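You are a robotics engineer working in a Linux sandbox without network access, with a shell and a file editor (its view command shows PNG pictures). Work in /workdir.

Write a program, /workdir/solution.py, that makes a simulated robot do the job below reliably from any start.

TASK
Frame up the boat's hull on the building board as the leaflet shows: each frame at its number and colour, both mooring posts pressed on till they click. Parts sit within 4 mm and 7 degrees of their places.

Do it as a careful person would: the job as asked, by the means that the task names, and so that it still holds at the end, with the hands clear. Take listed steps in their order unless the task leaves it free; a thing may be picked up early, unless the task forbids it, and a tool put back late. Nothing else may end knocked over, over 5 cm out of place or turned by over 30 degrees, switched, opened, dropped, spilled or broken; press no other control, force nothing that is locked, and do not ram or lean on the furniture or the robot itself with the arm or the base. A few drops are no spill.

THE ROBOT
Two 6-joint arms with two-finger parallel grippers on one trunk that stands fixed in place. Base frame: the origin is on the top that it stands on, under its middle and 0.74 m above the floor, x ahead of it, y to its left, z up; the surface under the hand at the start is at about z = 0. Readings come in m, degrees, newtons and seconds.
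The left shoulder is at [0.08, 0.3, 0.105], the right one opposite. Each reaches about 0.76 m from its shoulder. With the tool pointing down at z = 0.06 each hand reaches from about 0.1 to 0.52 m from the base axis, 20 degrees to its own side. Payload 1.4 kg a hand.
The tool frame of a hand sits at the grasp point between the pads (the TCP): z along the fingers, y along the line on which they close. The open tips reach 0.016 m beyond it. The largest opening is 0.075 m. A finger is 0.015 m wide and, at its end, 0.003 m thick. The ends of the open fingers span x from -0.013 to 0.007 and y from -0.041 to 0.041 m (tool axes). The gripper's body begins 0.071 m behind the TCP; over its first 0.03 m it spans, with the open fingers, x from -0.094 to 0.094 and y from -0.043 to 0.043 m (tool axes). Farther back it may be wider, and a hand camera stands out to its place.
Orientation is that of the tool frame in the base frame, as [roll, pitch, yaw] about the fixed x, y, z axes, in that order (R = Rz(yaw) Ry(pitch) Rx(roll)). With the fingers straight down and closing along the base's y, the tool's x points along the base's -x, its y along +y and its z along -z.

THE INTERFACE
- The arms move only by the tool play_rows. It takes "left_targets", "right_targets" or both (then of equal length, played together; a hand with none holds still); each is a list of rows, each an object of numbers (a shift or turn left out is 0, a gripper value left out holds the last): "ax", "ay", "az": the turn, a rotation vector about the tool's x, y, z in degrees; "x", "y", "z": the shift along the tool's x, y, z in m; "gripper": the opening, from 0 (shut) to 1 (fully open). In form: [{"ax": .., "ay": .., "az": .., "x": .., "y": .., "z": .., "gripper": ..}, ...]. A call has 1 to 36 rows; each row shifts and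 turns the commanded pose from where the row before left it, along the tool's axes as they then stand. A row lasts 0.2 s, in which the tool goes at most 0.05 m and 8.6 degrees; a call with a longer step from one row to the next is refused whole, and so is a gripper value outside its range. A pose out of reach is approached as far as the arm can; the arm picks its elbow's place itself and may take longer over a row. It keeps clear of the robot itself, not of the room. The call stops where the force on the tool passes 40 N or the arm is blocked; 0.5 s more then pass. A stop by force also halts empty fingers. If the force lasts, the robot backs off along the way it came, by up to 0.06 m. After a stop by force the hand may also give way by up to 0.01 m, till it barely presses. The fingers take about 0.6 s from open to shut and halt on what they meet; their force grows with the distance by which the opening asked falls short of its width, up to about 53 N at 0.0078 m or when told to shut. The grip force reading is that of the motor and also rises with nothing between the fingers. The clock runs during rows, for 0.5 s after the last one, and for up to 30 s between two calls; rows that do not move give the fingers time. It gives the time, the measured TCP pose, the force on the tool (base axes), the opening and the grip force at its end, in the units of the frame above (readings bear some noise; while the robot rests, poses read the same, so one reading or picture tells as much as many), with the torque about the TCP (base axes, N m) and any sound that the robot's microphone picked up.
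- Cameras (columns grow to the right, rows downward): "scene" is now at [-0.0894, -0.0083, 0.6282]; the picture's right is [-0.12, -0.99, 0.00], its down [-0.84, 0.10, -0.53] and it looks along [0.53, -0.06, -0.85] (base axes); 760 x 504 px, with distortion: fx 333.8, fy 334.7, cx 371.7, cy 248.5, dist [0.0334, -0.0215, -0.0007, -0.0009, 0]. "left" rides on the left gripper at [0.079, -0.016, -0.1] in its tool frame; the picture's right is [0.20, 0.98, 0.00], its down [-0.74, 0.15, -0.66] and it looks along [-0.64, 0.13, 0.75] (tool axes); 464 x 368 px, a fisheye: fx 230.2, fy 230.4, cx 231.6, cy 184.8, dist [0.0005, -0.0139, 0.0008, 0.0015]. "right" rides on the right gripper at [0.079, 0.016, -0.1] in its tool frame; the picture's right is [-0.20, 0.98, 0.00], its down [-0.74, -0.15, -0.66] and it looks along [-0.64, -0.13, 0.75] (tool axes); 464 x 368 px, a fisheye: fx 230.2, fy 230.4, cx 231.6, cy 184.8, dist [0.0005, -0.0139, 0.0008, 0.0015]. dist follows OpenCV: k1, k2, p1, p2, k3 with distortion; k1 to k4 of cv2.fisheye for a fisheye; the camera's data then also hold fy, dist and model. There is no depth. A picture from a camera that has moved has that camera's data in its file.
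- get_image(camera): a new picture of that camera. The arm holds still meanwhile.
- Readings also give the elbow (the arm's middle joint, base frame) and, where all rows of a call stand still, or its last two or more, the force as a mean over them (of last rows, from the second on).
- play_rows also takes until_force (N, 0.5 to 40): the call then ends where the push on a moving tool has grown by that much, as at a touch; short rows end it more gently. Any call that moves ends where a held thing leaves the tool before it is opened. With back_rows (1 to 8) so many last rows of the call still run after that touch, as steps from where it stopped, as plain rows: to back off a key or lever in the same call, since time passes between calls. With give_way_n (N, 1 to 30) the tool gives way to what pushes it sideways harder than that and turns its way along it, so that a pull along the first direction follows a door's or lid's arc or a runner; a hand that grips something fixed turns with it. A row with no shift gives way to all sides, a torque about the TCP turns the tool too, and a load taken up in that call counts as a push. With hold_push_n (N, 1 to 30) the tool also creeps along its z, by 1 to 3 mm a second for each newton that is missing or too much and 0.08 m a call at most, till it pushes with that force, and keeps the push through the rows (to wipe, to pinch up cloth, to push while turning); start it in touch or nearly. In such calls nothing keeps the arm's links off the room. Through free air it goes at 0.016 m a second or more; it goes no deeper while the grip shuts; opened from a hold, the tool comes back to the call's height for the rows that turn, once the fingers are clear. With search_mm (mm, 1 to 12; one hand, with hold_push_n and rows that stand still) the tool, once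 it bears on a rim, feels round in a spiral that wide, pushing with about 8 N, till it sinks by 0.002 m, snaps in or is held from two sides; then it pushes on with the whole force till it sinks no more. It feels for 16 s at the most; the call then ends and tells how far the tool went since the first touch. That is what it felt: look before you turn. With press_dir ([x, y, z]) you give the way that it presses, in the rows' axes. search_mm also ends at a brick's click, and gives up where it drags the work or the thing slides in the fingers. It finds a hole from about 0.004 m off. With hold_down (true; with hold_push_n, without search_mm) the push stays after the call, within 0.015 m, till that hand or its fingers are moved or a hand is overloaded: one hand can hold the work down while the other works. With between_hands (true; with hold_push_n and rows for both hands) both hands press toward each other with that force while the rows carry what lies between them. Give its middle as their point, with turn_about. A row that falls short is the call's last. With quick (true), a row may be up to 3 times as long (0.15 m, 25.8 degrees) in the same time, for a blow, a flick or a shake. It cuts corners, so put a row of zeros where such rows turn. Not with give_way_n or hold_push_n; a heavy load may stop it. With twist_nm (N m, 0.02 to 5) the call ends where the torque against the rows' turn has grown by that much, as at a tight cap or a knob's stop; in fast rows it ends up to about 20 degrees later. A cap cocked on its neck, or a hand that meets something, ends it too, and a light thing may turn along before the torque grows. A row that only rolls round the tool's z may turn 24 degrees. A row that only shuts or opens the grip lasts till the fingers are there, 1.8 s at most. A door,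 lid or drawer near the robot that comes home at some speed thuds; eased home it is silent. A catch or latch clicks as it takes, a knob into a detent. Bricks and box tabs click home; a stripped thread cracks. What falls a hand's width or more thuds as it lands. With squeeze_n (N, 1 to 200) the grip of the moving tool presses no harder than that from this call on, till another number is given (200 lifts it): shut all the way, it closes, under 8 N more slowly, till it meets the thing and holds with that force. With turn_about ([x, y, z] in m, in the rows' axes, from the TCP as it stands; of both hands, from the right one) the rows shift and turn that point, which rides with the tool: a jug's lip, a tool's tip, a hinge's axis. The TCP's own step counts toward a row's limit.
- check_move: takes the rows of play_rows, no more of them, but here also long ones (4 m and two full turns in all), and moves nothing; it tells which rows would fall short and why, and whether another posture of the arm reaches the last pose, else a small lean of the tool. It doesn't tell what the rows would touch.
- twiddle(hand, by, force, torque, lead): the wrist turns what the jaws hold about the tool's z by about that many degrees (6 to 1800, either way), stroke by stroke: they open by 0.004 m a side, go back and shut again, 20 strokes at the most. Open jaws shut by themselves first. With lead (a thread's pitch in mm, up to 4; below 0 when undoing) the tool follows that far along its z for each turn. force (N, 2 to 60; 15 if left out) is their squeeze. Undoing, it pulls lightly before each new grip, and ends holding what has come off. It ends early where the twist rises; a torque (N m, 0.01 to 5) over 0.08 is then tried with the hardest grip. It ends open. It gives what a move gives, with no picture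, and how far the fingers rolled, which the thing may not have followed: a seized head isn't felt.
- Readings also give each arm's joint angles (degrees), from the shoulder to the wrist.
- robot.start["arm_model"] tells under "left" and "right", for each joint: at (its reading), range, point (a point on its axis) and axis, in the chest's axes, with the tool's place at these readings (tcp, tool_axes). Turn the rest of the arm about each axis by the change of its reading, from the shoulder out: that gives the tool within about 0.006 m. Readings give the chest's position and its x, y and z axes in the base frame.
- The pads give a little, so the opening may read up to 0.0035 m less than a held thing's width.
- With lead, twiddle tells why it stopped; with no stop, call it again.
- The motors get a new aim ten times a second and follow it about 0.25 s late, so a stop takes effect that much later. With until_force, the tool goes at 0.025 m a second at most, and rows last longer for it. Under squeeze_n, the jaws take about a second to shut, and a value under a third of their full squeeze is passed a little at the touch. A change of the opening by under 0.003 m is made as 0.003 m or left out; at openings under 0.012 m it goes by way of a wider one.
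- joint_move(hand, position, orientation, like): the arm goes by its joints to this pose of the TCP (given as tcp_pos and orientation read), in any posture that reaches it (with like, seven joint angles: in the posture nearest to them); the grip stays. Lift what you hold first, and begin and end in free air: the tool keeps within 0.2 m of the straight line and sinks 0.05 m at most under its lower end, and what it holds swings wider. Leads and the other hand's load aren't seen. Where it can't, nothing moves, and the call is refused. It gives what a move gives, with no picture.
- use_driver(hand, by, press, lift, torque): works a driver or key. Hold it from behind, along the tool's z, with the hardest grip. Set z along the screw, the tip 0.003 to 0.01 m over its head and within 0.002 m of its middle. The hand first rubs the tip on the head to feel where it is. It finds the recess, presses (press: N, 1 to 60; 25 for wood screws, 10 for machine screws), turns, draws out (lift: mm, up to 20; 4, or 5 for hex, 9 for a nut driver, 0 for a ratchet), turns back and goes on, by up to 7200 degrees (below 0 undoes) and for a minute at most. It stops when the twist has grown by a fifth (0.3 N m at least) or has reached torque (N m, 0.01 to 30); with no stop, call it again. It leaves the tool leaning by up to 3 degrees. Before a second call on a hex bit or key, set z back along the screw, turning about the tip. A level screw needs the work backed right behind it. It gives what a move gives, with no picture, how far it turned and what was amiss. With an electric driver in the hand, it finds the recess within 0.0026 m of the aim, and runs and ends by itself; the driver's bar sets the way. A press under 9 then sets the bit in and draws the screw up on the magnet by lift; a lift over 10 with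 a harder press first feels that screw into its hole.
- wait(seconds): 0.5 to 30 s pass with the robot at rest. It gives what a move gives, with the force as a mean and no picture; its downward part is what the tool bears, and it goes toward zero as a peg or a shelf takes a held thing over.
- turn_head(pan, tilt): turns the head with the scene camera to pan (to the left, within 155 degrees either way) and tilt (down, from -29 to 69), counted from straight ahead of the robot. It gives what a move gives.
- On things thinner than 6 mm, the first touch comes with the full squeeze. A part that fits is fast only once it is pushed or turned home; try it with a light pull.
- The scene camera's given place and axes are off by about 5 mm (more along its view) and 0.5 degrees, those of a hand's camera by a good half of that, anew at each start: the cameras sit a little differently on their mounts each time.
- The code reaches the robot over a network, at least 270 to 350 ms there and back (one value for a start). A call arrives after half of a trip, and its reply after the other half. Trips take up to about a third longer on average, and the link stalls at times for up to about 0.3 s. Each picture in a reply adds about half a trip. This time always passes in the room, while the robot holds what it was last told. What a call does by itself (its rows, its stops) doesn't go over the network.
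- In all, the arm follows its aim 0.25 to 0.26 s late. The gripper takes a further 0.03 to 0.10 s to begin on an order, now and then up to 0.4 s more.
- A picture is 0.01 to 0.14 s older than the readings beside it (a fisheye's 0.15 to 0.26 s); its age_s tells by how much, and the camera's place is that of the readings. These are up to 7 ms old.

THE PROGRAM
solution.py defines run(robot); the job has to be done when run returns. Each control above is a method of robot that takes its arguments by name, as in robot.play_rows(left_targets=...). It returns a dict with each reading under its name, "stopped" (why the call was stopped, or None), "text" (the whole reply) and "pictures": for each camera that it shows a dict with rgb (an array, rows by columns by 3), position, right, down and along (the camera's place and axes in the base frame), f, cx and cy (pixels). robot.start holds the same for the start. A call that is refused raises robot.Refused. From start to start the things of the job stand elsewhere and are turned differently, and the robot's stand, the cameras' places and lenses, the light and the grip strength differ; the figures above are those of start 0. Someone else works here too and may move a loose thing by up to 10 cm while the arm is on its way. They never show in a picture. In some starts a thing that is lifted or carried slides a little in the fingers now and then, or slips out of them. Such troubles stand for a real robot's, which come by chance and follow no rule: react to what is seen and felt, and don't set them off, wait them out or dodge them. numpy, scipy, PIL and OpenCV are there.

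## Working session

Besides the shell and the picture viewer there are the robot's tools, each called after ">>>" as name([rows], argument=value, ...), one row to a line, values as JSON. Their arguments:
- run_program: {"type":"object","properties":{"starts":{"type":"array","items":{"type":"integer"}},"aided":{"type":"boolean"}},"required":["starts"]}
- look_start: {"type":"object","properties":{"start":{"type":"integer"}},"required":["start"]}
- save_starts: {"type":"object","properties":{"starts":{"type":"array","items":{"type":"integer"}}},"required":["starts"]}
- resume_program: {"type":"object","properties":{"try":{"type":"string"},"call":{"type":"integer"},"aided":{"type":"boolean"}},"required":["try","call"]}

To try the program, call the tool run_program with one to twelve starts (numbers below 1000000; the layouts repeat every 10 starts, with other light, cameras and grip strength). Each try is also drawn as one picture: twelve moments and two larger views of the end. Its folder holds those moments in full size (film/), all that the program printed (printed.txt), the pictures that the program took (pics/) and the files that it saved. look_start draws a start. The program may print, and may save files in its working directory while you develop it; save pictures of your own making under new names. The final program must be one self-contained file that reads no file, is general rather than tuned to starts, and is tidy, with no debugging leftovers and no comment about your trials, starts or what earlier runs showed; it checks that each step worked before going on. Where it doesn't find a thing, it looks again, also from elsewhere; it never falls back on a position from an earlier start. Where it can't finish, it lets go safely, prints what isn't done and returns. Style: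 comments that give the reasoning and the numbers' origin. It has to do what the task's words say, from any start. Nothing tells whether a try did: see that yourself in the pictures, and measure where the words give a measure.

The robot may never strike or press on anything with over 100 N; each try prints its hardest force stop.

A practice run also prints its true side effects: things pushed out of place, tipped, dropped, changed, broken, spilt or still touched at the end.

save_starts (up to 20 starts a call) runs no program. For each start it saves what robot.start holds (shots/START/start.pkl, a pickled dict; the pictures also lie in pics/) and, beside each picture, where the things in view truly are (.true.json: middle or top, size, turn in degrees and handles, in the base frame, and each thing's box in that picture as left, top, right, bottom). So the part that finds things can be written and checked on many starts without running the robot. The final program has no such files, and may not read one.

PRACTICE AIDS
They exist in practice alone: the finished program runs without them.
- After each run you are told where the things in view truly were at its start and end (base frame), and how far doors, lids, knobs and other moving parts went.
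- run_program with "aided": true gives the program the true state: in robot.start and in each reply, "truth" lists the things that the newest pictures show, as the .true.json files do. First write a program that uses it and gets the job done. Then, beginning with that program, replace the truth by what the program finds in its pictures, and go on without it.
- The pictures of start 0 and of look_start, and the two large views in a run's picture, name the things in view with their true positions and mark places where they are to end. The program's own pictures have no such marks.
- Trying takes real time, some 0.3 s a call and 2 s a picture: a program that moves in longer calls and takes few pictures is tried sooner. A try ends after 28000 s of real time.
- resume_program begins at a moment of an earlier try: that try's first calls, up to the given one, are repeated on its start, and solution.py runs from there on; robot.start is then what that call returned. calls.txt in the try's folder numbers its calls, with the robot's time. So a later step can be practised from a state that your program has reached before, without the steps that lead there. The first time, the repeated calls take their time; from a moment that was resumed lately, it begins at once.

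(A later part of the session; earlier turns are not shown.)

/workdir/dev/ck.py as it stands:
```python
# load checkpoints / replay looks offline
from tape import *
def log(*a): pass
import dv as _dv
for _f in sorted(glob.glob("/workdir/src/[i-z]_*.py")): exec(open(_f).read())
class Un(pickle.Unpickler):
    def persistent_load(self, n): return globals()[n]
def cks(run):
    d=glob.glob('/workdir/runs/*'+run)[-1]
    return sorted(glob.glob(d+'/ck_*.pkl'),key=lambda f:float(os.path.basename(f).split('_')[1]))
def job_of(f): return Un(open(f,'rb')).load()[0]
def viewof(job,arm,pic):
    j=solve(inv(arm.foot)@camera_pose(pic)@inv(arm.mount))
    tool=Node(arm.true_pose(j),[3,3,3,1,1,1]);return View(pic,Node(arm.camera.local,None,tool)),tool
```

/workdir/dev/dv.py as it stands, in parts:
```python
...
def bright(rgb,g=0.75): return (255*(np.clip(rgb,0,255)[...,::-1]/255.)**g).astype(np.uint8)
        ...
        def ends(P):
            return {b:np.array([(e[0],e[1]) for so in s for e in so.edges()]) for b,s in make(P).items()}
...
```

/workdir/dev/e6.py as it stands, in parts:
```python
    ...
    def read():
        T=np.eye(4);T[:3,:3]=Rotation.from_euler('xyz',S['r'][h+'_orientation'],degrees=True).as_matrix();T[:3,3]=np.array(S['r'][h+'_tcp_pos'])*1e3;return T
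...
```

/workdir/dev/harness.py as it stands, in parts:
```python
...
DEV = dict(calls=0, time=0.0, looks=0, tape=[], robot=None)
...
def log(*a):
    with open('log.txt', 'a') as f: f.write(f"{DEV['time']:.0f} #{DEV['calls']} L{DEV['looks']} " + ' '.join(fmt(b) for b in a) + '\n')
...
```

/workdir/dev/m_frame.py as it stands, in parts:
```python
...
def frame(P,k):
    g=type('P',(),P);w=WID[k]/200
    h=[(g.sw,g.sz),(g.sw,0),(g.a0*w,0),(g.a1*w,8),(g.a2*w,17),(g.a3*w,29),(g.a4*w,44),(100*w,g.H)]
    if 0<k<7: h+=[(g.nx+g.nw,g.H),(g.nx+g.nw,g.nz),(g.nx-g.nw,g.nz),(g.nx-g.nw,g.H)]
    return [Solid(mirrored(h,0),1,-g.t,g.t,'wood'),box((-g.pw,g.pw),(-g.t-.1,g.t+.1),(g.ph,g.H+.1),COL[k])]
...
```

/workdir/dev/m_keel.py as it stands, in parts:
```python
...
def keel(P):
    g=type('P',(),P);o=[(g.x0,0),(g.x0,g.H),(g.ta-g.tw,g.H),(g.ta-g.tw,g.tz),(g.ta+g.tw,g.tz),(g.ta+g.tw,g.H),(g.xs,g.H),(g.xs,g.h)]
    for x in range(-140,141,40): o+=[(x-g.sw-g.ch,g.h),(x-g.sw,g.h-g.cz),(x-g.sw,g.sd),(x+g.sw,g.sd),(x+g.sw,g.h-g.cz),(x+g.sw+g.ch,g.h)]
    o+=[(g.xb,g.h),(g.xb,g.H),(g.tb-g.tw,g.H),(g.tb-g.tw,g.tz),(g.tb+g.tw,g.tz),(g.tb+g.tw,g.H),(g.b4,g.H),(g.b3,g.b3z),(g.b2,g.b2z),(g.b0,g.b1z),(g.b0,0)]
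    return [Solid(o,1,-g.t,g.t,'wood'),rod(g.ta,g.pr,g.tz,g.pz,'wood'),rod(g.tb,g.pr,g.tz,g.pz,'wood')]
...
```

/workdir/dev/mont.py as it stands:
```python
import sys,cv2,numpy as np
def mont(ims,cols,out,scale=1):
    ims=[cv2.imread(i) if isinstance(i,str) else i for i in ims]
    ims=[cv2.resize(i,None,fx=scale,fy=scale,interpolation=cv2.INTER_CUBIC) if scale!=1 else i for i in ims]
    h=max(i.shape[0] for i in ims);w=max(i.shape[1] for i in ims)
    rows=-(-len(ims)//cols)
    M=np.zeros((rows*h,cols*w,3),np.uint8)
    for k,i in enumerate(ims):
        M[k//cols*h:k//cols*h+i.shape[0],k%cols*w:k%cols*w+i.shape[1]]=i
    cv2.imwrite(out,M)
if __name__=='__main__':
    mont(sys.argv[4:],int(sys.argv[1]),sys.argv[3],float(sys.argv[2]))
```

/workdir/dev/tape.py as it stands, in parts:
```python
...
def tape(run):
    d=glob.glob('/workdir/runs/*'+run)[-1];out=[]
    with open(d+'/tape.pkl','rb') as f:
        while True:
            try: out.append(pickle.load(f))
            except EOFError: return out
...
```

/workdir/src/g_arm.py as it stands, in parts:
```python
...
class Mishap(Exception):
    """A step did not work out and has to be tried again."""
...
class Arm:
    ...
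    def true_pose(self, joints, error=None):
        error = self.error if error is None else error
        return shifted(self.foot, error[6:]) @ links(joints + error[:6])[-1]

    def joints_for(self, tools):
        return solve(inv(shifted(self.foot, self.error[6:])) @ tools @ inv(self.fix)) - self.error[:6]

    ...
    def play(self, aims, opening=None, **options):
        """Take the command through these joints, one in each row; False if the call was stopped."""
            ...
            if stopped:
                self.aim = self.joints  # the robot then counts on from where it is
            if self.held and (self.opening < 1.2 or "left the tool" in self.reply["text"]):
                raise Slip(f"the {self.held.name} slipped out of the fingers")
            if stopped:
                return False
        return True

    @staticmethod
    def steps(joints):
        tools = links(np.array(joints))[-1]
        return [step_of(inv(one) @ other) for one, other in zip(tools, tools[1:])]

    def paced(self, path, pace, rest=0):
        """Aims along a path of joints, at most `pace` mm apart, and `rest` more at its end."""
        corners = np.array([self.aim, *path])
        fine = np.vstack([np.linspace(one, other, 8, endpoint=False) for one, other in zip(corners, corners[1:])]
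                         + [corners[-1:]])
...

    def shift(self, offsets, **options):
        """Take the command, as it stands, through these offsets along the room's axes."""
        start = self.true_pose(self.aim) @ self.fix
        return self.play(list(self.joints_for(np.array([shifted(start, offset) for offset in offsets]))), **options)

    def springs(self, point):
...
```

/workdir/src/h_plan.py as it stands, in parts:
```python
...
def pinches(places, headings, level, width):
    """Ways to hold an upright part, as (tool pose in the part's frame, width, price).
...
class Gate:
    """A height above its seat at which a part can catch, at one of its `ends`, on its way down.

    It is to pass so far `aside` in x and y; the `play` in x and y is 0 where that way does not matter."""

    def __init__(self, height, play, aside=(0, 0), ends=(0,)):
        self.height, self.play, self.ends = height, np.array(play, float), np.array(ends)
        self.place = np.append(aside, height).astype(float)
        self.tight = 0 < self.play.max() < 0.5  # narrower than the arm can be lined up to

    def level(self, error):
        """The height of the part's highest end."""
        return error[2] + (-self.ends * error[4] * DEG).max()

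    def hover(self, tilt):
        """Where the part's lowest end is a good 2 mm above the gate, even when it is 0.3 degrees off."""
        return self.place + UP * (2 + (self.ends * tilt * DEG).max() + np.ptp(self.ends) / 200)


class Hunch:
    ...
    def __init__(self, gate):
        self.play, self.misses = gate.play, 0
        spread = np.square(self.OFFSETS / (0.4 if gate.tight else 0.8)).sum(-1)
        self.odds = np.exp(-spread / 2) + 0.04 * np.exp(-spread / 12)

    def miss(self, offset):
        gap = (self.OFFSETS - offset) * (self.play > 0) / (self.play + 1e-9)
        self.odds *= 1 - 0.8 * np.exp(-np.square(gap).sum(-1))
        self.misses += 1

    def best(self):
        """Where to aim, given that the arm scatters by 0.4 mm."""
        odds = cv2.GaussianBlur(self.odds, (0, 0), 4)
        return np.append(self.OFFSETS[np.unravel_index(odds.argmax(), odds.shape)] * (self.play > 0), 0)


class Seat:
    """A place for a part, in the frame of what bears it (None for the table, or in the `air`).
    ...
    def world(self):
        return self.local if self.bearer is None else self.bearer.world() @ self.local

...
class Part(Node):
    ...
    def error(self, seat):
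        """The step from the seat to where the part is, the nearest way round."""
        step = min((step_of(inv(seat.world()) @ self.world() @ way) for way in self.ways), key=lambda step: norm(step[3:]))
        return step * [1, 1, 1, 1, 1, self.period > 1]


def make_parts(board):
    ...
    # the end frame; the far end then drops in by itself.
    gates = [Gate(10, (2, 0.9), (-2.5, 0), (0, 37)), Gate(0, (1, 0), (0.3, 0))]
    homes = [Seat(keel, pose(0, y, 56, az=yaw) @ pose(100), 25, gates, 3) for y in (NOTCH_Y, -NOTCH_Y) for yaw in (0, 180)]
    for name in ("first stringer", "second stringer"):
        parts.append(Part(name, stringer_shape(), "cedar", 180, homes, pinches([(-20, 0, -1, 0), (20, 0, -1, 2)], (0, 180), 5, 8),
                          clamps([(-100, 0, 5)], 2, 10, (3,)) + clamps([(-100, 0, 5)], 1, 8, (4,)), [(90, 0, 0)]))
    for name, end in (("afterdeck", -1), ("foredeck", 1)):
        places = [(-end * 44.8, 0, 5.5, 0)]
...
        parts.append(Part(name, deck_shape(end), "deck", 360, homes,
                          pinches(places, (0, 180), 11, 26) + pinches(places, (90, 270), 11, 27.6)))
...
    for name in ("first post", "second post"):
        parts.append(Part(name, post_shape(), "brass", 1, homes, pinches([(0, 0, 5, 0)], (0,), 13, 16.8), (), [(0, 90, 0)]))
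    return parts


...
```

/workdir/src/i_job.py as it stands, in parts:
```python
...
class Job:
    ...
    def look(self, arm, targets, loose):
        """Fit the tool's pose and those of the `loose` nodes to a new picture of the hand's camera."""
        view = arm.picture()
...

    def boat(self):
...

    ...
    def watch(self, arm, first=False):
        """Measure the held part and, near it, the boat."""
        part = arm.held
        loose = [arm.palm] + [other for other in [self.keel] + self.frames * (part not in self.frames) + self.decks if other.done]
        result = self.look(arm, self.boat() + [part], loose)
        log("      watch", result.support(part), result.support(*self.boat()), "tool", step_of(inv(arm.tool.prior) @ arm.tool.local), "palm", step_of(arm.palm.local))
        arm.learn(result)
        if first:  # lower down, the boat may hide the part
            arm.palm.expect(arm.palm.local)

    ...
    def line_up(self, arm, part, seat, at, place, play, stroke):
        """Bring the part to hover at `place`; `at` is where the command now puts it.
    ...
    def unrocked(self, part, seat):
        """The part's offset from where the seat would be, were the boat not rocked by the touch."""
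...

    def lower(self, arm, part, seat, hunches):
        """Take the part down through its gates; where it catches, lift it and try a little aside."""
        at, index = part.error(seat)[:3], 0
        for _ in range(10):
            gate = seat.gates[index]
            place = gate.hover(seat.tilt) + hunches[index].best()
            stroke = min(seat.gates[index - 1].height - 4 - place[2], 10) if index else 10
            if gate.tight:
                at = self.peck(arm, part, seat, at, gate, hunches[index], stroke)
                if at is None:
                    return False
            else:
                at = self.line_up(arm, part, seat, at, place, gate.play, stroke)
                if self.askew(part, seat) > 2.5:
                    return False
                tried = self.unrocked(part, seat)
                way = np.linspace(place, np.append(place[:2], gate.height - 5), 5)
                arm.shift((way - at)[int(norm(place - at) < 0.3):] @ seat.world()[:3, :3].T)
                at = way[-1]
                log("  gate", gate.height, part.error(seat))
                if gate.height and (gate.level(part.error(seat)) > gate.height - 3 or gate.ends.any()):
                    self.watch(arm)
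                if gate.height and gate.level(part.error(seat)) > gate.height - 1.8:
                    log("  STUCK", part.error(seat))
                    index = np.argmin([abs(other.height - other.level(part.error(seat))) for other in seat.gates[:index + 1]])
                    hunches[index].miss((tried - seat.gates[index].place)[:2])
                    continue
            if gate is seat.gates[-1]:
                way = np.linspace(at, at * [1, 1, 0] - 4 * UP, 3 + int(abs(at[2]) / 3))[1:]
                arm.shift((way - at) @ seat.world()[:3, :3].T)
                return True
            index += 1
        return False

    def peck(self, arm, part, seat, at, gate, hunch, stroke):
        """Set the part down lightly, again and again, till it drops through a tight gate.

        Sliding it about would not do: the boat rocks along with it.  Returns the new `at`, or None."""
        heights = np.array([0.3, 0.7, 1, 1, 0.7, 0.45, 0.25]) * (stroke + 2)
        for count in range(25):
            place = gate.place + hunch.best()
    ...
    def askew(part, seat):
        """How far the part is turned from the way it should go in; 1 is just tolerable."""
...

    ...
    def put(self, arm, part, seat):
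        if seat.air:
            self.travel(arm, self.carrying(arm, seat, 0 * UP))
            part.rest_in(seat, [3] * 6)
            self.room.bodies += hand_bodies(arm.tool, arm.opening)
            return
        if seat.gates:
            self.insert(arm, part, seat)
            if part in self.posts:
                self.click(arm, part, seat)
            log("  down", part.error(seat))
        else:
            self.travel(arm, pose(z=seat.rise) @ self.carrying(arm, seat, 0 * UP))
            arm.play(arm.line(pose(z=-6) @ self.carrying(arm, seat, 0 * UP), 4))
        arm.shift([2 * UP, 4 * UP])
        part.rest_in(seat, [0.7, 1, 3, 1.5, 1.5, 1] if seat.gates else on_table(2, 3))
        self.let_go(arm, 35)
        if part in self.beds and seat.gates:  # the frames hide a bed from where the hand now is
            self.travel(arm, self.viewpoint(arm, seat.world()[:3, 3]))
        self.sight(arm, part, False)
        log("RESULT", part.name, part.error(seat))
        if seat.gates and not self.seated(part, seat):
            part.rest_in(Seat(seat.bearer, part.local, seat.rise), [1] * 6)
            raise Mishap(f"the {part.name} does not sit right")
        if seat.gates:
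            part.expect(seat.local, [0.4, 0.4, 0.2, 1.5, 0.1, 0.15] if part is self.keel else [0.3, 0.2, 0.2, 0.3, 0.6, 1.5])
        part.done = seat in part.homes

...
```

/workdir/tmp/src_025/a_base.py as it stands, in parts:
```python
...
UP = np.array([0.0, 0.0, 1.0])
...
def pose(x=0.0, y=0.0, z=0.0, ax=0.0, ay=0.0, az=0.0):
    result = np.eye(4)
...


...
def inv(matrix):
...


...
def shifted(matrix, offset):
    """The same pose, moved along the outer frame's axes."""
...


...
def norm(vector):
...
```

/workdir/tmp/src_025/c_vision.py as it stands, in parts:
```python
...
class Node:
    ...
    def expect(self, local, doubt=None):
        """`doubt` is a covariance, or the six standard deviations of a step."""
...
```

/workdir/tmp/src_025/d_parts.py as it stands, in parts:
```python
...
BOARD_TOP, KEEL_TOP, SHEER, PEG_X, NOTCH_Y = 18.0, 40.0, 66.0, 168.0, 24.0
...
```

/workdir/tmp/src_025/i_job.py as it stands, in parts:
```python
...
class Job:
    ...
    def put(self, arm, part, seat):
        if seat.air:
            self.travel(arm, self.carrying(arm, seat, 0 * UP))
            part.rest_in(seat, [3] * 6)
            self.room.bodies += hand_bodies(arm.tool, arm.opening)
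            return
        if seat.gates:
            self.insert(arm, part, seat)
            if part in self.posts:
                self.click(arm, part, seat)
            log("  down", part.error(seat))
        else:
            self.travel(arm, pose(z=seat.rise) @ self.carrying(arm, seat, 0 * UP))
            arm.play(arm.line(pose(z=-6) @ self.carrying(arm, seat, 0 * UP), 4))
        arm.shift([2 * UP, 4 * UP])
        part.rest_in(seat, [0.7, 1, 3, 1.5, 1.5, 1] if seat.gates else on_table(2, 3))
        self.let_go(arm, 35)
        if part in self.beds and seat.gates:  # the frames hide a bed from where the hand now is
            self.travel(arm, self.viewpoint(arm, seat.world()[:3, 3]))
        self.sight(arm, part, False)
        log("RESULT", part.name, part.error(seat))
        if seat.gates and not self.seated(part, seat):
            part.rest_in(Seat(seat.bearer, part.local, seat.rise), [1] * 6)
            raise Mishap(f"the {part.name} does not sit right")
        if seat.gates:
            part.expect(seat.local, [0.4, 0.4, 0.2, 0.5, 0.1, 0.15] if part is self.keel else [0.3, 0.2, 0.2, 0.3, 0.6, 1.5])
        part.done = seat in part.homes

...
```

```bash
cd /workdir && python3 - <<'E'
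p='src/h_plan.py'; s=open(p).read()
s=s.replace('''    It is to pass so far `aside` in x and y; the `play` in x and y is 0 where that way does not matter."""

    def __init__(self, height, play, aside=(0, 0), ends=(0,)):
        self.height, self.play, self.ends = height, np.array(play, float), np.array(ends)
''','''    It is to pass so far `aside` in x and y; the `play` in x and y is 0 where that way does not matter.
    A gate that is too tight to be hit is felt for, with a `draw` to that x."""

    def __init__(self, height, play, aside=(0, 0), ends=(0,), draw=0):
        self.height, self.play, self.ends, self.draw = height, np.array(play, float), np.array(ends), draw
''')
s=s.replace('''        self.tight = 0 < self.play.max() < 0.5  # narrower than the arm can be lined up to
''','')
s=s.replace('''        self.play, self.misses = gate.play, 0
        spread = np.square(self.OFFSETS / (0.4 if gate.tight else 0.8)).sum(-1)
''','''        self.play = gate.play
        spread = np.square(self.OFFSETS / 0.6).sum(-1)
''').replace('''        self.misses += 1
''','')
s=s.replace('''        """Where to aim, given that the arm scatters by 0.4 mm."""
        odds = cv2.GaussianBlur(self.odds, (0, 0), 4)''','''        """Where to aim, given that the arm scatters by 0.3 mm."""
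        odds = cv2.GaussianBlur(self.odds, (0, 0), 3)''')
s=s.replace('''        homes = [Seat(keel, pose(end * PEG_X, 0, SHEER), 30, [Gate(17, (2, 0.8)), Gate(4.3, (0.35, 0.35))])]
''','''        gates = [Gate(17, (2, 0.8), (2.5 * end, 0)), Gate(4.3, (0, 0), (2.5 * end, 0), draw=-7 * end)]
        homes = [Seat(keel, pose(end * PEG_X, 0, SHEER), 30, gates, 4 * end)]
''')
s=s.replace('''homes = [Seat(keel, pose(x, 0, 70, az=yaw), 25, [Gate(12.55, (0.3, 0.3))]) for x in (-PEG_X, PEG_X) for yaw in range(0, 360, 30)]''',
'''gates = [Gate(13, (1.4, 0.5), (-3.8, 0), draw=9)]
    homes = [Seat(keel, pose(x, 0, 70, az=90), 25, gates, -5) for x in (-PEG_X, PEG_X)]''')
s=s.replace('''pinches([(0, 0, 5, 0)], (0,), 13, 16.8)''','''[row for heading in (-60, -30, 0, 30, 60) for row in pinches([(0, 0, 5, (heading / 30) ** 2)], (heading,), 13, 16.8)]''')
open(p,'w').write(s)
p='src/g_arm.py'; s=open(p).read()
s=s.replace('''    def shift(self, offsets, **options):
        """Take the command, as it stands, through these offsets along the room's axes."""
        start = self.true_pose(self.aim) @ self.fix
        return self.play(list(self.joints_for(np.array([shifted(start, offset) for offset in offsets]))), **options)
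''','''    def nudge(self, motions):
        """Take the command, as it stands, through these motions of the room's frame."""
        return self.play(list(self.joints_for(np.array(motions) @ self.true_pose(self.aim) @ self.fix)))

    def shift(self, offsets):
        return self.nudge([pose(*offset) for offset in offsets])
''')
open(p,'w').write(s)
p='src/i_job.py'; s=open(p).read()
a=s.index('    def lower('); b=s.index('    @staticmethod\n    def askew(')
s=s[:a]+'''    def lower(self, arm, part, seat, hunches):
        """Take the part down through its gates; where it catches, lift it and try a little aside."""
        at, index = part.error(seat)[:3], 0
        for _ in range(10):
            gate = seat.gates[index]
            place = gate.hover(seat.tilt) + hunches[index].best()
            if gate.play.any():
                stroke = min(seat.gates[index - 1].height - 4 - place[2], 10) if index else 10
                at = self.line_up(arm, part, seat, at, place, gate.play, stroke)
                if self.askew(part, seat) > 2.5:
                    return False
            tried = self.unrocked(part, seat)
            if gate.draw:
                passed, at = self.draw_on(arm, part, seat, at, place, gate)
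            else:
                way = np.linspace(place, np.append(place[:2], gate.height - 5), 5)
                arm.shift((way - at)[int(norm(place - at) < 0.3):] @ seat.world()[:3, :3].T)
                at = way[-1]
                log("  gate", gate.height, part.error(seat))
                if gate.height and (gate.level(part.error(seat)) > gate.height - 3 or gate.ends.any()):
                    self.watch(arm)
                passed = not gate.height or gate.level(part.error(seat)) < gate.height - 1.8
            if not passed:
                log("  STUCK", part.error(seat))
                index = np.argmin([abs(other.height - other.level(part.error(seat))) for other in seat.gates[:index + 1]])
                hunches[index].miss((tried - seat.gates[index].place)[:2])
            elif gate is seat.gates[-1]:
                way = np.linspace(at, at * [1, 1, 0] - 4 * UP, 3 + int(abs(at[2]) / 3))[1:]
                arm.shift((way - at) @ seat.world()[:3, :3].T)
                return True
            else:
                index += 1
        return False

    def draw_on(self, arm, part, seat, at, place, gate):
        """Feel a hole onto its peg or tab; returns whether it is on, and the new `at`.

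        Tilted and set down short of its place, the part has the peg's edge in its hole.  It is drawn along,
        pressing with about 5 N, till the hole's wall must have met the peg, and is then set upright."""
        def follow(start, *legs):
            steps = [start]
            for end, rows in legs:
                steps += list(np.linspace(steps[-1], end, rows + 1)[1:])
            poses = np.array([seat.world() @ pose(x, y, z, ay=tilt) for x, y, z, tilt in steps])
            arm.nudge(poses[1:] @ inv(poses[0]))

        (x, y, _), height, tilt = place, gate.height, seat.tilt
        end = np.array([x / 3, y, height - 8])
        if DEV.get("split"):
            follow([*at, tilt], ([*place, tilt], 1 + 2 * (at[2] > place[2] + 3)), ([x, y, height - 3.5, tilt], 4)); log("  touch", part.error(seat), arm.reply[arm.side + "_force"])
            follow([x, y, height - 3.5, tilt], ([gate.draw, y, height - 5, tilt], 14)); log("  drawn", part.error(seat), arm.reply[arm.side + "_force"])
            follow([gate.draw, y, height - 5, tilt], ([x / 3, y, height - 6, tilt], 6), ([*end, 0], 5))
        else:
            follow([*at, tilt], ([*place, tilt], 1 + 2 * (at[2] > place[2] + 3)), ([x, y, height - 3.5, tilt], 4),
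                   ([gate.draw, y, height - 5, tilt], 14), ([x / 3, y, height - 6, tilt], 6), ([*end, 0], 5))
        log("  upright", part.error(seat), arm.reply[arm.side + "_force"])
        if part.error(seat)[2] < height - 1.5:
            self.watch(arm)
            log("  seen", part.error(seat))
            if part.error(seat)[2] < height - 2 and not DEV.get("dry"):
                return True, end
        hover = np.append(place[:2], seat.gates[0].hover(tilt)[2])
        follow([*end, 0], ([*hover, 0], 5), ([*hover + 10 * UP, tilt], 3), ([*hover + 3 * UP, tilt], 3), ([*hover, tilt], 3), ([*hover, tilt], 1))
        self.watch(arm)
        log("  lifted", part.error(seat))
        return False, hover + (self.unrocked(part, seat) - hover).clip(-4, 4) * 0.8

'''+s[b:]
s=s.replace("[0.4, 0.4, 0.2, 1.5, 0.1, 0.15] if part is self.keel","[0.4, 0.4, 0.2, 0.5, 0.1, 0.15] if part is self.keel")
s=s.replace('''        result = self.look(arm, self.boat() + [part], loose)
''','''        if self.keel.done:
            self.keel.expect(self.keel.prior)  # it rights itself when it is left alone
        result = self.look(arm, self.boat() + [part], loose)
''')
open(p,'w').write(s)
E
cat > dev/hook_draw.py <<'E'

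# experiment: statistics of draw_on
_draw = Job.draw_on
def draw_on(self, arm, part, seat, at, place, gate):
    n = DEV[part.name] = DEV.get(part.name, 0) + 1
    DEV['dry'] = DEV['split'] = n <= (7 if part in self.posts else 3)
    if n > 14: raise Mishap('enough')
    log(' TRIAL', part.name, n, place, part.error(seat))
    return _draw(self, arm, part, seat, at, place, gate)
Job.draw_on = draw_on
_build = Job.build
def build(self):
    self.steps[3] = []
    _build(self)
Job.build = build
E
./mk.sh dev/hook_draw.py; bash dev/pl.sh "[4,5]"
```

```text
0 [434. -51.] 6s fored:r1/p25e81 after:l1/p25e56 secon:l2/p25e72 first:l>10/p25e93 first:r2/p25e84
1 [492.   2.] 0s after:l1/p30e66 fored:r1/p25e57 first:l2/p25e63
2 [494.  10.] 1s fored:r1/p25e54 after:l1/p25e58 secon:l2/p25e64 first:l9/p50e33
3 [501.   7.] 0s fored:r3/p45e48 after:l1/p25e55 first:l2/p25e61
4 [490.  -2.] 1s fored:r1/p30e67 after:l1/p25e57 secon:l2/p25e63 first:l9/p50e31
5 [498.   4.] 1s fored:r1/p30e63 after:l1/p25e55 secon:l2/p25e61 first:l9/p50e29
6 [444. -53.] 6s fored:r1/p25e78 after:l1/p25e52 secon:l2/p25e70 first:l>10/p25e93 first:r2/p25e81
7 [431. -49.] 1s fored:r1/p25e82 after:l1/p25e57 first:l2/p25e74 secon:l11/p50e24
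8 [452. 161.] 1s fored:r1/p30e35 after:l1/p25e83 first:l2/p25e82 secon:l2/p25e35
9 [487.   4.] 1s fored:r1/p25e58 after:l1/p25e59 secon:l2/p25e65 first:l9/p50e34
```

>>> resume_program(try="023_start14", call=573, aided=true)

```text
start 14: the program ran to its end; ended at 1693 s after 339 calls; force stops 0; side effects: none; picture: runs/029_start14/film.png
truly, at the start (base frame, m): plywood keel middle [0.274, 0.208, 0.049], turned -90.0 degrees; hull frame middle [0.182, -0.176, 0.04], turned -96.0 degrees; hull frame middle [0.228, -0.181, 0.04], turned -96.0 degrees; hull frame middle [0.274, -0.186, 0.04], turned -96.0 degrees; hull frame middle [0.32, -0.191, 0.04], turned -96.0 degrees; hull frame middle [0.278, -0.333, 0.04], turned -87.0 degrees; hull frame middle [0.324, -0.331, 0.04], turned -87.0 degrees; hull frame middle [0.369, -0.329, 0.04], turned -87.0 degrees; hull frame middle [0.415, -0.326, 0.04], turned -87.0 degrees; motor bed middle [0.3, -0.508, 0.016], turned -77.0 degrees; servo bed middle [0.356, -0.45, 0.016], turned -111.0 degrees; ballast saddle middle [0.515, -0.454, 0.012], turned -84.0 degrees; deck stringer middle [0.195, 0.211, 0.023], turned -90.0 degrees; deck stringer middle [0.235, 0.205, 0.023], turned -90.0 degrees; pointed foredeck middle [0.614, -0.318, 0.008], turned -91.0 degrees; rounded afterdeck middle [0.493, 0.331, 0.008], turned -125.0 degrees
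truly, at the end (base frame, m): plywood keel middle [0.489, -0.009, 0.059], turned -90.0 degrees; hull frame middle [0.489, -0.02, 0.054], turned 0.0 degrees; hull frame middle [0.489, 0.14, 0.054], turned 0.0 degrees; hull frame middle [0.489, -0.1, 0.054], turned 179.0 degrees; hull frame middle [0.489, 0.02, 0.054], turned -1.0 degrees; hull frame middle [0.489, 0.1, 0.054], turned 1.0 degrees; hull frame middle [0.489, -0.14, 0.054], turned 0.0 degrees; hull frame middle [0.489, 0.06, 0.054], turned 0.0 degrees; hull frame middle [0.489, -0.06, 0.054], turned 0.0 degrees; motor bed middle [0.489, 0.0, 0.062], turned 90.0 degrees; servo bed middle [0.489, 0.04, 0.062], turned -90.0 degrees; ballast saddle middle [0.489, -0.041, 0.058], turned 90.0 degrees; deck stringer middle [0.196, 0.211, 0.023], turned -90.0 degrees; deck stringer middle [0.236, 0.205, 0.023], turned -90.0 degrees; pointed foredeck middle [0.49, -0.154, 0.092], turned -91.0 degrees; rounded afterdeck middle [0.489, 0.145, 0.092], turned -89.0 degrees
```

```bash
cd /workdir; grep "TRIAL\|touch\|drawn\|upright\|seen\|RESULT\|PLAN\|TEXT\|press\|MISHAP\|CRASH" runs/029_start14/log.txt | cut -d' ' -f4- | sed 's/-0\.0\b/0/g; s/  */ /g' | awk '/TRIAL|PLAN|RESULT|TEXT/{printf "\n"} {printf "%s", $0}' | sed 's/\(\[[^ ]* [^ ]* [^ ]*\) [^ ]* \([^ ]*\) [^ ]*\]/\1 t\2]/g; s/\[[^ ]*, [^ ]*, \([^ ]*\)\]/f\1/g' | cut -c1-260
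```

```text
PLAN foredeck right home 30 [-44.8 -0.9 14.2] 0.84
 TRIAL foredeck 1 [2.5 0.0 6.3] [2.9 -0.1 14.3 t4.4] touch [3.5 0.4 3.8 t4.3] f5.1 drawn [-2.8 -0.1 2.5 t3.7] f-0.2 upright [-0.7 0.2 1.0 t1.4] f1.9 seen [0.3 -0.3 1.4 t1.4]
 TRIAL foredeck 2 [2.5 0.0 6.3] [3.4 -1.1 12.8 t3.7] touch [3.3 1.2 3.7 t3.8] f3.5 drawn [-1.2 0.9 3.2 t2.9] f-2.1 upright [0.2 1.3 0.7 t0.5] f0.6 seen [0.0 -0.3 0.9 t0.5]
 TRIAL foredeck 3 [2.5 0.0 6.3] [2.6 -0.1 11.8 t3.6] touch [2.8 1.4 3.6 t3.7] f4.4 drawn [-2.9 0.6 2.0 t3.1] f-0.7 upright [-1.2 0.8 -0.1 t0.8] f0.9 seen [0.1 -0.3 1.1 t0.9]
 TRIAL foredeck 4 [2.5 0.0 6.3] [2.7 -0.9 12.7 t3.5] upright [-2.0 0.4 0.4 t0.7] f0.7 seen [0 -0.5 1.1 t0.8]
RESULT foredeck [0.2 -1.1 0.2 t0.3]
PLAN afterdeck left home 25 [44.8 -0.4 13.9] 0.74
 TRIAL afterdeck 1 [-2.5 0.0 6.3] [-2.4 0.2 13.7 t-3.7] touch [-1.4 1.4 3.3 t-3.8] f6.8 drawn [3.9 1.1 0.8 t-2.9] f-0.3 upright [1.2 2.0 -0.6 t-0.4] f2.2 seen [-0.1 0.4 0.3 t-0.3]
 TRIAL afterdeck 2 [-2.5 0.0 6.3] [-3.0 -1.5 14.9 t-3.9] touch [-2.7 -1.9 4.6 t-3.9] f1.0 drawn [3.1 -1.7 2.7 t-3.2] f-2.0 upright [1.3 0.4 0.9 t-0.9] f0.1 seen [0.1 0.3 0.7 t-1.0]
 TRIAL afterdeck 3 [-2.5 0.0 6.3] [-2.1 0.9 14.6 t-4.1] touch [-2.0 0.8 3.8 t-4.1] f2.1 drawn [3.4 1.2 4.0 t-3.4] f0.6 upright [1.4 1.9 0.5 t-1.0] f-1.1 seen [0.2 0.3 0.6 t-0.8]
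 TRIAL afterdeck 4 [-2.5 0.0 6.3] [-2.2 -0.1 13.1 t-3.8] upright [1.8 1.6 -0.2 t-0.9] f0.8 seen [0.1 0.3 0.3 t-0.8]
RESULT afterdeck [-0.11 -0.74 -0.10 t-0.25]
PLAN second post left home 15 [0.9 0.0 12.6] 2.13
 TRIAL second post 1 [-3.8 0.0 15.0] [-3.8 0.6 15.0 t-4.9] touch [-1.9 -0.2 13.5 t-5.6] f8.4 drawn [0.2 2.1 12.7 t-3.9] f7.9 upright [-0.8 1.4 12.1 t-1.4] f8.4
 TRIAL second post 2 [-3.8 -0.2 15.0] [-4.3 -0.5 14.2 t-4.6] touch [-4.1 -0.4 9.1 t-4.6] f1.0 drawn [-0.6 1.0 7.8 t-3.0] f-1.4 upright [-1.9 0.6 6.1 t-0.4] f-0.9 seen [-3.7 -0.7 6.8 t-1.6]
 TRIAL second post 3 [-3.7 0.0 15.0] [-3.1 -0.6 16.2 t-5.2] touch [-3.6 -0.7 9.2 t-5.1] f0.9 drawn [-0.9 -0.6 9.5 t-3.8] f-1.0 upright [-1.9 -0.5 6.0 t-0.9] f-3.4 seen [-3.6 -0.5 6.1 t-1.8]
 TRIAL second post 4 [-3.8 0.1 15.0] [-3.8 -0.2 16.1 t-5.1] touch [-2.9 -0.1 10.2 t-5.0] f1.0 drawn [-0.1 1.3 9.0 t-3.6] f0.3 upright [-1.1 0.8 5.6 t-0.8] f-2.5 seen [-3.6 -0.7 5.1 t-1.7]
 TRIAL second post 5 [-4.0 0.3 15.0] [-4.1 -0.4 13.3 t-4.7] touch [-4.2 -0.4 9.2 t-4.8] f0.8 drawn [-0.9 -0.2 9.8 t-3.1] f-0.5 upright [-1.8 -0.3 7.5 t-0.4] f-1.5 seen [-4.0 -0.6 8.5 t-1.1]
 TRIAL second post 6 [-4.0 0.5 15.0] [-3.2 0.8 17.3 t-4.8] touch [-1.8 1.1 13.6 t-5.5] f7.3 drawn [0.6 3.0 12.6 t-3.9] f6.8 upright [-0.3 2.6 12.3 t-1.1] f7.3
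 TRIAL second post 7 [-4.2 0.3 15.0] [-3.7 0.3 14.3 t-4.7] touch [-3.3 -0.2 10.9 t-4.6] f1.2 drawn [-0.3 1.3 9.6 t-3.1] f-0.8 upright [-1.3 1.4 6.5 t-0.1] f-1.5 seen [-3.8 -0.6 7.1 t-1.2]
 TRIAL second post 8 [-3.9 -1.2 15.0] [-3.2 -1.3 16.7 t-5.2] upright [-1.7 0.7 7.9 t-0.5] f-1.8 seen [-3.9 -0.7 8.0 t-1.0]
 TEXT ['heard: snap'] press 3 [-4.3 -0.9 2.5 t-1.3] f13.5
RESULT second post [-0.7 -0.3 0.9 t1.2]
PLAN first post left stop 15 [0.9 0.0 12.6] 10.01MISHAP the first post is not where it was seen
PLAN first post right home 25 [0.3 0.0 13.4] 1.53
 TRIAL first post 1 [-3.8 0.0 15.0] [-4.7 0.3 17.2 t-5.1] touch [-3.7 0.1 11.4 t-5.3] f1.4 drawn [9.8 -0.2 10.2 t-5.8] f-1.8 upright [6.2 0.5 8.3 t-2.7] f-1.0 seen [7.6 2.4 8.7 t-1.6]
 TRIAL first post 2 [-3.7 -0.2 15.0] [-5.0 -0.3 14.4 t-5.1] touch [-4.0 -0.3 11.4 t-5.3] f1.9 drawn [9.5 1.0 9.7 t-5.8] f-1.7 upright [5.1 0.7 8.3 t-2.4] f-1.4 seen [7.7 0.6 9.5 t-1.6]
 TRIAL first post 3 [-3.5 0.1 15.0] [-1.4 -0.2 15.6 t-4.0] touch [-0.5 0.1 11.0 t-4.4] f0.4 drawn [2.4 -1.7 8.3 t-2.8] f-0.9 upright [1.2 -1.0 7.6 t-0.3] f-1.9 seen [-3.0 0.6 8.6 t-2.6]
 TRIAL first post 4 [-3.6 0.6 15.0] [-5.8 0.8 14.5 t-6.2] touch [-5.1 -0.2 11.9 t-6.2] f4.6 drawn [-0.6 -1.1 10.2 t-5.2] f5.4 upright [-2.0 -1.1 7.1 t-2.2] f-2.3 seen [-2.7 0.6 8.1 t-2.8]
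 TRIAL first post 5 [-3.8 -0.7 15.0] [-3.8 -0.9 14.3 t-5.4] touch [-3.0 -0.1 11.8 t-6.0] f3.9 drawn [9.6 -0.6 9.9 t-6.2] f-2.4 upright [5.4 -0.2 8.1 t-2.9] f-1.4 seen [7.5 -0.7 9.1 t-1.8]
 TRIAL first post 6 [-3.6 0.2 15.0] [-4.2 0.2 15.9 t-5.4] touch [-2.9 -0.4 11.8 t-5.7] f5.7 drawn [0.3 -1.8 5.7 t-3.7] f-0.9 upright [-0.5 -1.1 5.5 t-0.9] f-2.0 seen [-2.6 0.6 6.1 t-2.3]
 TRIAL first post 7 [-3.8 -0.5 15.0] [-3.8 0.1 14.9 t-5.2] touch [-1.8 0.8 11.3 t-6.0] f2.4 drawn [9.9 0.2 9.5 t-5.9] f-0.6 upright [5.9 0.3 7.2 t-2.6] f-2.0 seen [7.7 -0.2 8.2 t-1.2]
 TRIAL first post 8 [-4.0 -0.8 15.0] [-3.5 -1.1 14.6 t-4.9] upright [-0.6 -1.4 5.4 t-1.1] f-2.0 seen [-2.7 0.6 6.1 t-2.5] press 3 [-3.0 0.8 1.1 t-2.6] f14.7
 TEXT ['heard: snap'] press 6 [-3.3 1.1 -0.7 t-2.1] f18.4
RESULT first post [-0.8 0.4 1.3 t-0.9]
```

```bash
cd /workdir/dev && cat dv.py | head -70; grep -n "RESULT\|MISHAP\|CHECKP\|found\|sight" ../runs/029_start14/log.txt | tail -32 | cut -c1-170; ls ../runs/029_start14/*.pkl
```

```text
import sys,pickle,glob,os
os.environ['OPENBLAS_NUM_THREADS']='1'
sys.path.insert(0,'/workdir/dev')
for f in ['a_base','b_shape','c_vision','d_parts','e_kin','f_find','g_arm','h_plan']: exec(open(f'/workdir/src/{f}.py').read())
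from mont import mont
np.set_printoptions(precision=2,suppress=True,linewidth=170)
def campose(pic):
    T=np.eye(4);U,_,V=np.linalg.svd(np.array([pic['right'],pic['down'],pic['along']]).T);T[:3,:3]=U@V;T[:3,3]=np.array(pic['position'])*1e3;return T
def toolpose(read,h):
    T=np.eye(4);T[:3,:3]=Rotation.from_euler('xyz',read[h+'_orientation'],degrees=True).as_matrix();T[:3,3]=np.array(read[h+'_tcp_pos'])*1e3;return T
def bright(rgb,g=0.75): return (255*(np.clip(rgb,0,255)[...,::-1]/255.)**g).astype(np.uint8)
def overlay(view,targets,bodies,sc=2,crop=None,label=''):
    im=cv2.resize(bright(view.rgb),None,fx=sc,fy=sc,interpolation=cv2.INTER_CUBIC)
    e=Edges(view,targets,bodies,3,2.5)
    a=e.agreement(np.zeros(len(e.pixel)),1.0).max(1)
    for p,q in zip(e.pixel,a):
        cv2.circle(im,tuple(np.round(((p+0.5)*sc-0.5)*16).astype(int)),14,(0,255,0) if q>0.15 else (0,0,255),-1,cv2.LINE_AA,4)
    if crop: im=im[:int(crop*sc)]
    cv2.putText(im,label,(5,18),0,0.55,(0,255,255),2)
    return im
def ortho(view,T,xs,ys,res=0.25,grid=10,g=0.75):
    # picture of the x-y plane of frame T; x to the right, y up
    a,b=np.meshgrid(np.arange(xs[0],xs[1],res),np.arange(ys[1],ys[0],-res))
    px=view.project(apply(T,np.stack([a,b,0*a],-1)))
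    im=bright(view.sample(px,view.rgb),g);im[~view.inside(px,0)]=0
    return gridded(im,xs,ys,res,grid)
def gridded(im,xs,ys,res,grid):
    o=im.copy()
    if grid:
        for x in np.arange(np.ceil(xs[0]/grid)*grid,xs[1],grid):
            k=int(round((x-xs[0])/res));cv2.line(o,(k,0),(k,o.shape[0]),(255,255,0),1)
        for y in np.arange(np.ceil(ys[0]/grid)*grid,ys[1],grid):
            k=int(round((ys[1]-y)/res));cv2.line(o,(0,k),(o.shape[1],k),(255,255,0),1)
        im=cv2.addWeighted(im,0.75,o,0.25,0)
        for x in np.arange(np.ceil(xs[0]/grid)*grid,xs[1],grid): cv2.putText(im,'%d'%x,(int((x-xs[0])/res)-8,12),0,0.38,(255,255,255),1)
        for y in np.arange(np.ceil(ys[0]/grid)*grid,ys[1],grid): cv2.putText(im,'%d'%y,(0,int((ys[1]-y)/res)+4),0,0.38,(255,255,255),1)
    return im
XZ=pose(ax=90)   # frame whose x,y are the parent's x,z
YZ=np.array([[0,0,1,0],[1,0,0,0],[0,1,0,0],[0,0,0,1.]])
def shapefit(make,P,names,sets_fn,free,iters=3):
    """make(P)->{body:[solids]}; fits the named params with the free nodes"""
    def build(P):
        return {b:Shape(s) for b,s in make(P).items()}
    for it in range(iters):
        for b,s in build(P).items(): b.shape=s
        sets=sets_fn()
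        # per-sample derivative of the local point by each param: via edge ends
        def ends(P):
            return {b:np.array([(e[0],e[1]) for so in s for e in so.edges()]) for b,s in make(P).items()}
        E0=ends(P);dE=[]
        for n in names:
            Q=dict(P);Q[n]+=0.01;E1=ends(Q);dE.append({b:(E1[b]-E0[b])/0.01 for b in E0})
        D=[]
        for e in sets:
            d=np.zeros((len(e.local),len(names),3))
            for i,b in enumerate(e.targets):
                if b not in E0: continue
                m=np.nonzero(e.which==i)[0]
                if not len(m): continue
                A=E0[b][:,0];V=E0[b][:,1]-A
                t=(((e.local[m][:,None]-A)*V).sum(-1)/(V*V).sum(-1)).clip(0,1)
                k=np.linalg.norm(A+t[...,None]*V-e.local[m][:,None],axis=-1).argmin(1);t=t[np.arange(len(m)),k][:,None]
                for j in range(len(names)): d[m,j]=dE[j][b][k,0]*(1-t)+dE[j][b][k,1]*t
            D.append(d)
        tot=np.zeros(len(names))
        for width in [2,1.5,1,0.8,0.8]:
            st=np.concatenate([1/np.diag(n.doubt) for n in free]+[np.full(len(names),1/3.**2)])
            H=np.diag(st);g=-st*np.concatenate([step_of(inv(n.prior)@n.local) for n in free]+[tot])
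            for e,d in zip(sets,D):
                if not len(e.local): continue
1:0 #574 L227 CHECKPOINT call 574 cpu 1.68
3:1023 #576 L228       sight foredeck 0.70 (0.99,246) (0.99,246) [3.9 0.9 -0.0 0.0 -0.0 0.1] [3.9 0.9 -0.0 0.0 -0.0 0.1]
5:1026 #578 L229       sight foredeck 0.69 (0.99,250) (0.99,250) [-0.20 -0.40 -0.00 0.00 -0.00 -0.02] [-0.20 -0.40 -0.00 0.00 -0.00 -0.02]
63:1126 #629 L247       sight foredeck 0.45 (0.97,250) (0.86,887) [0.00 0.00 0.00 0.00 0.00 0.00] [0.2 -1.1 0.2 0.7 0.3 -1.3]
64:1126 #629 L247 RESULT foredeck [0.2 -1.1 0.2 0.7 0.3 -1.3]
65:1126 #630 L247 CHECKPOINT call 630 cpu 8.05
67:1140 #634 L248       sight afterdeck 0.68 (1.00,229) (1.00,229) [-1.5 2.2 -0.0 -0.0 0.0 -1.0] [-1.5 2.2 -0.0 -0.0 0.0 -1.0]
69:1143 #636 L249       sight afterdeck 0.65 (1.00,249) (1.00,249) [-0.36 0.04 0.00 -0.00 -0.00 0.17] [-0.36 0.04 0.00 -0.00 -0.00 0.17]
72:1146 #638 L250       sight afterdeck 0.66 (1.00,250) (1.00,250) [-0.07 0.09 0.00 -0.00 -0.00 -0.11] [-0.07 0.09 0.00 -0.00 -0.00 -0.11]
75:1149 #640 L251       sight afterdeck 0.66 (0.99,253) (0.99,253) [-0.01 0.11 0.00 -0.00 -0.00 -0.05] [-0.01 0.11 0.00 -0.00 -0.00 -0.05]
130:1243 #688 L268       sight afterdeck 0.44 (0.89,232) (0.84,933) [0.00 0.00 0.00 0.00 0.00 0.00] [-0.11 -0.74 -0.10 0.85 -0.25 0.24]
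131:1243 #688 L268 RESULT afterdeck [-0.11 -0.74 -0.10 0.85 -0.25 0.24]
132:1243 #689 L268 CHECKPOINT call 689 cpu 14.27
134:1249 #691 L269       sight second post 0.40 (1.00,32) (1.00,32) [-1.6 -4.0 0.0 0.0 -0.0 -0.6] [-1.6 -4.0 0.0 0.0 -0.0 -0.6]
136:1252 #693 L270       sight second post 0.40 (1.00,36) (1.00,36) [-0.63 0.01 0.00 -0.00 -0.00 -0.02] [-0.63 0.01 0.00 -0.00 -0.00 -0.02]
139:1255 #695 L271       sight second post 0.43 (1.00,38) (1.00,38) [-0.05 0.14 0.00 -0.00 -0.00 -0.01] [-0.05 0.14 0.00 -0.00 -0.00 -0.01]
253:1445 #791 L307       sight second post 0.39 (1.00,33) (0.86,862) [0.00 0.00 0.00 0.00 0.00 0.00] [-0.7 -0.3 0.9 -0.4 1.2 -0.0]
254:1445 #791 L307 RESULT second post [-0.7 -0.3 0.9 -0.4 1.2 -0.0]
255:1445 #792 L307 CHECKPOINT call 792 cpu 26.35
257:1453 #794 L308       sight first post 0.36 (1.00,32) (1.00,32) [-0.0 3.8 0.0 0.0 0.0 1.2] [-0.0 3.8 0.0 0.0 0.0 1.2]
259:1456 #796 L309       sight first post 0.36 (1.00,36) (1.00,36) [-0.17 -0.02 0.00 -0.00 -0.00 -0.03] [-0.17 -0.02 0.00 -0.00 -0.00 -0.03]
262:1459 #798 L310       sight first post 0.36 (1.00,38) (1.00,38) [-0.20 0.05 0.00 -0.00 -0.00 -0.07] [-0.20 0.05 0.00 -0.00 -0.00 -0.07]
265:1478 #807 L311       sight first post 0.07 (0.14,35) (0.14,35) [0.30 -0.29 0.00 -0.00 0.00 -0.00] [0.30 -0.29 0.00 -0.00 0.00 -0.00]
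266:1478 #807 L311 MISHAP the first post is not where it was seen
267:1478 #808 L311 CHECKPOINT call 808 cpu 30.06
268:1492 #813 L311 found first post 0.57 [327.6 -41.2 -0.0]
270:1506 #818 L312       sight first post 0.31 (0.97,34) (0.97,34) [2.5 -0.2 0.0 0.0 -0.0 -1.8] [2.5 -0.2 0.0 0.0 -0.0 -1.8]
272:1509 #820 L313       sight first post 0.31 (1.00,35) (1.00,35) [-0.22 0.36 0.00 -0.00 -0.00 0.02] [-0.22 0.36 0.00 -0.00 -0.00 0.02]
275:1512 #822 L314       sight first post 0.36 (1.00,40) (1.00,40) [-0.44 0.18 0.00 -0.00 -0.00 -0.06] [-0.44 0.18 0.00 -0.00 -0.00 -0.06]
384:1687 #911 L347       sight first post 0.39 (0.95,38) (0.89,873) [0.00 0.00 0.00 0.00 0.00 0.00] [-0.8 0.4 1.3 -0.3 -0.9 0.0]
385:1687 #911 L347 RESULT first post [-0.8 0.4 1.3 -0.3 -0.9 0.0]
../runs/029_start14/ck_1019.7_-548_5426_1967_4683_-30_1109.pkl
../runs/029_start14/ck_1127.3_-547_5422_1966_4968_-1209_1528.pkl
../runs/029_start14/ck_1244.4_4912_1223_1462_-524_-5370_1998.pkl
../runs/029_start14/ck_1446.6_4933_1702_1476_-524_-5371_1997.pkl
../runs/029_start14/ck_1479.8_3286_-283_610_-524_-5371_1997.pkl
../runs/029_start14/tape.pkl
```

```bash
cd /workdir/dev && cat > e2.py <<'E'
from ck import *
T=tape('029_start14');off=573
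ims=[]
for c in (695,791,807,822,911):
    pic=list(T[c-off][2]['pictures'].values())[0];im=bright(np.asarray(pic['rgb']))
    ims.append(im)
mont(ims,3,'../tmp/a.png',1)
E
python3 e2.py; sed -n 70,90p dv.py
```

```text
                if not len(e.local): continue
                moved,J=e.linearise(free);Js=np.zeros((len(moved),len(names)));l0=e.local
                G=[]
                for ax in np.eye(3):
                    e.local=l0+0.01*ax;G.append((e.linearise([])[0]-moved)/0.01)
                e.local=l0;Js=(d*np.stack(G,1)[:,None]).sum(-1);J=np.hstack([J,Js])
                sh=e.agreement(moved,width);sh*=e.quality.clip(0,.5)*2/(sh.sum(1,keepdims=True)+0.08)
                H+=J.T@(J*sh.sum(1)[:,None]);g+=J.T@(sh*(e.place-moved[:,None])).sum(1)
            x=np.linalg.solve(H,g)
            for n,s in zip(free,x[:6*len(free)].reshape(-1,6)): n.local=n.local@pose(*s)
            dx=x[6*len(free):];tot+=dx
            for e,d in zip(sets,D): e.local=e.local+(d*dx[:,None]).sum(1)
        for n,v in zip(names,tot): P[n]+=v
    for b,s in build(P).items(): b.shape=s
    sd=np.sqrt(np.diag(np.linalg.inv(H)))[6*len(free):]
    print(', '.join(f'{n}={P[n]:.2f}({s:.2f})' for n,s in zip(names,sd)))
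    return P
COL=['red','yellow','green','blue','pink','orange','purple','black']
BEAMS=[2*s[-1] for s in SECTIONS]
```

View /workdir/tmp/a.png

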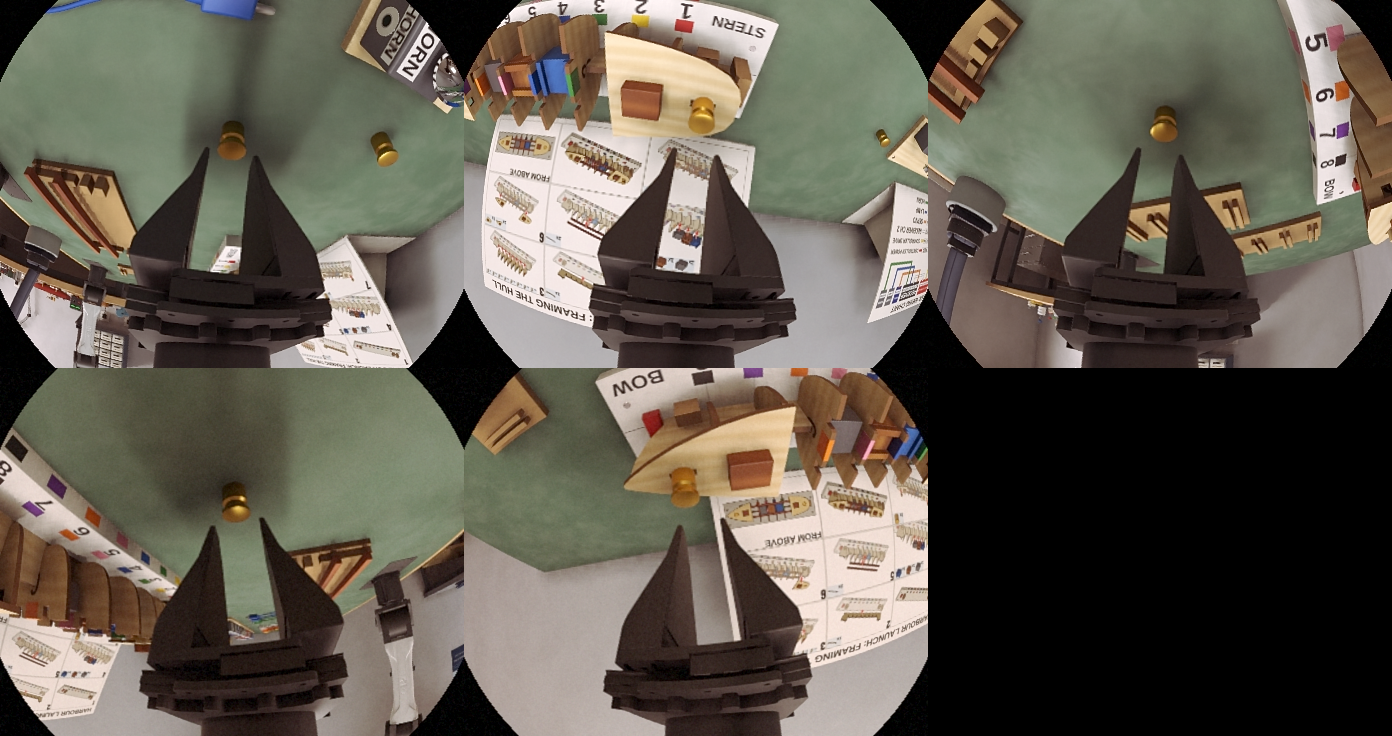

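```bash
cd /workdir/dev && cat > e2.py <<'E'
from ck import *
T=tape('029_start14');off=573
ims=[]
for c,(x,y) in ((695,(232,140)),(791,(238,116)),(807,(236,125)),(822,(235,134)),(911,(220,120))):
    pic=list(T[c-off][2]['pictures'].values())[0];im=bright(np.asarray(pic['rgb']))[y-30:y+30,x-25:x+25][::-1,::-1]
    ims.append(cv2.resize(im,None,fx=6.4,fy=6.4,interpolation=cv2.INTER_CUBIC))
mont(ims,5,'../tmp/a.png',1)
E
python3 e2.py
```

```text
(no output)
```

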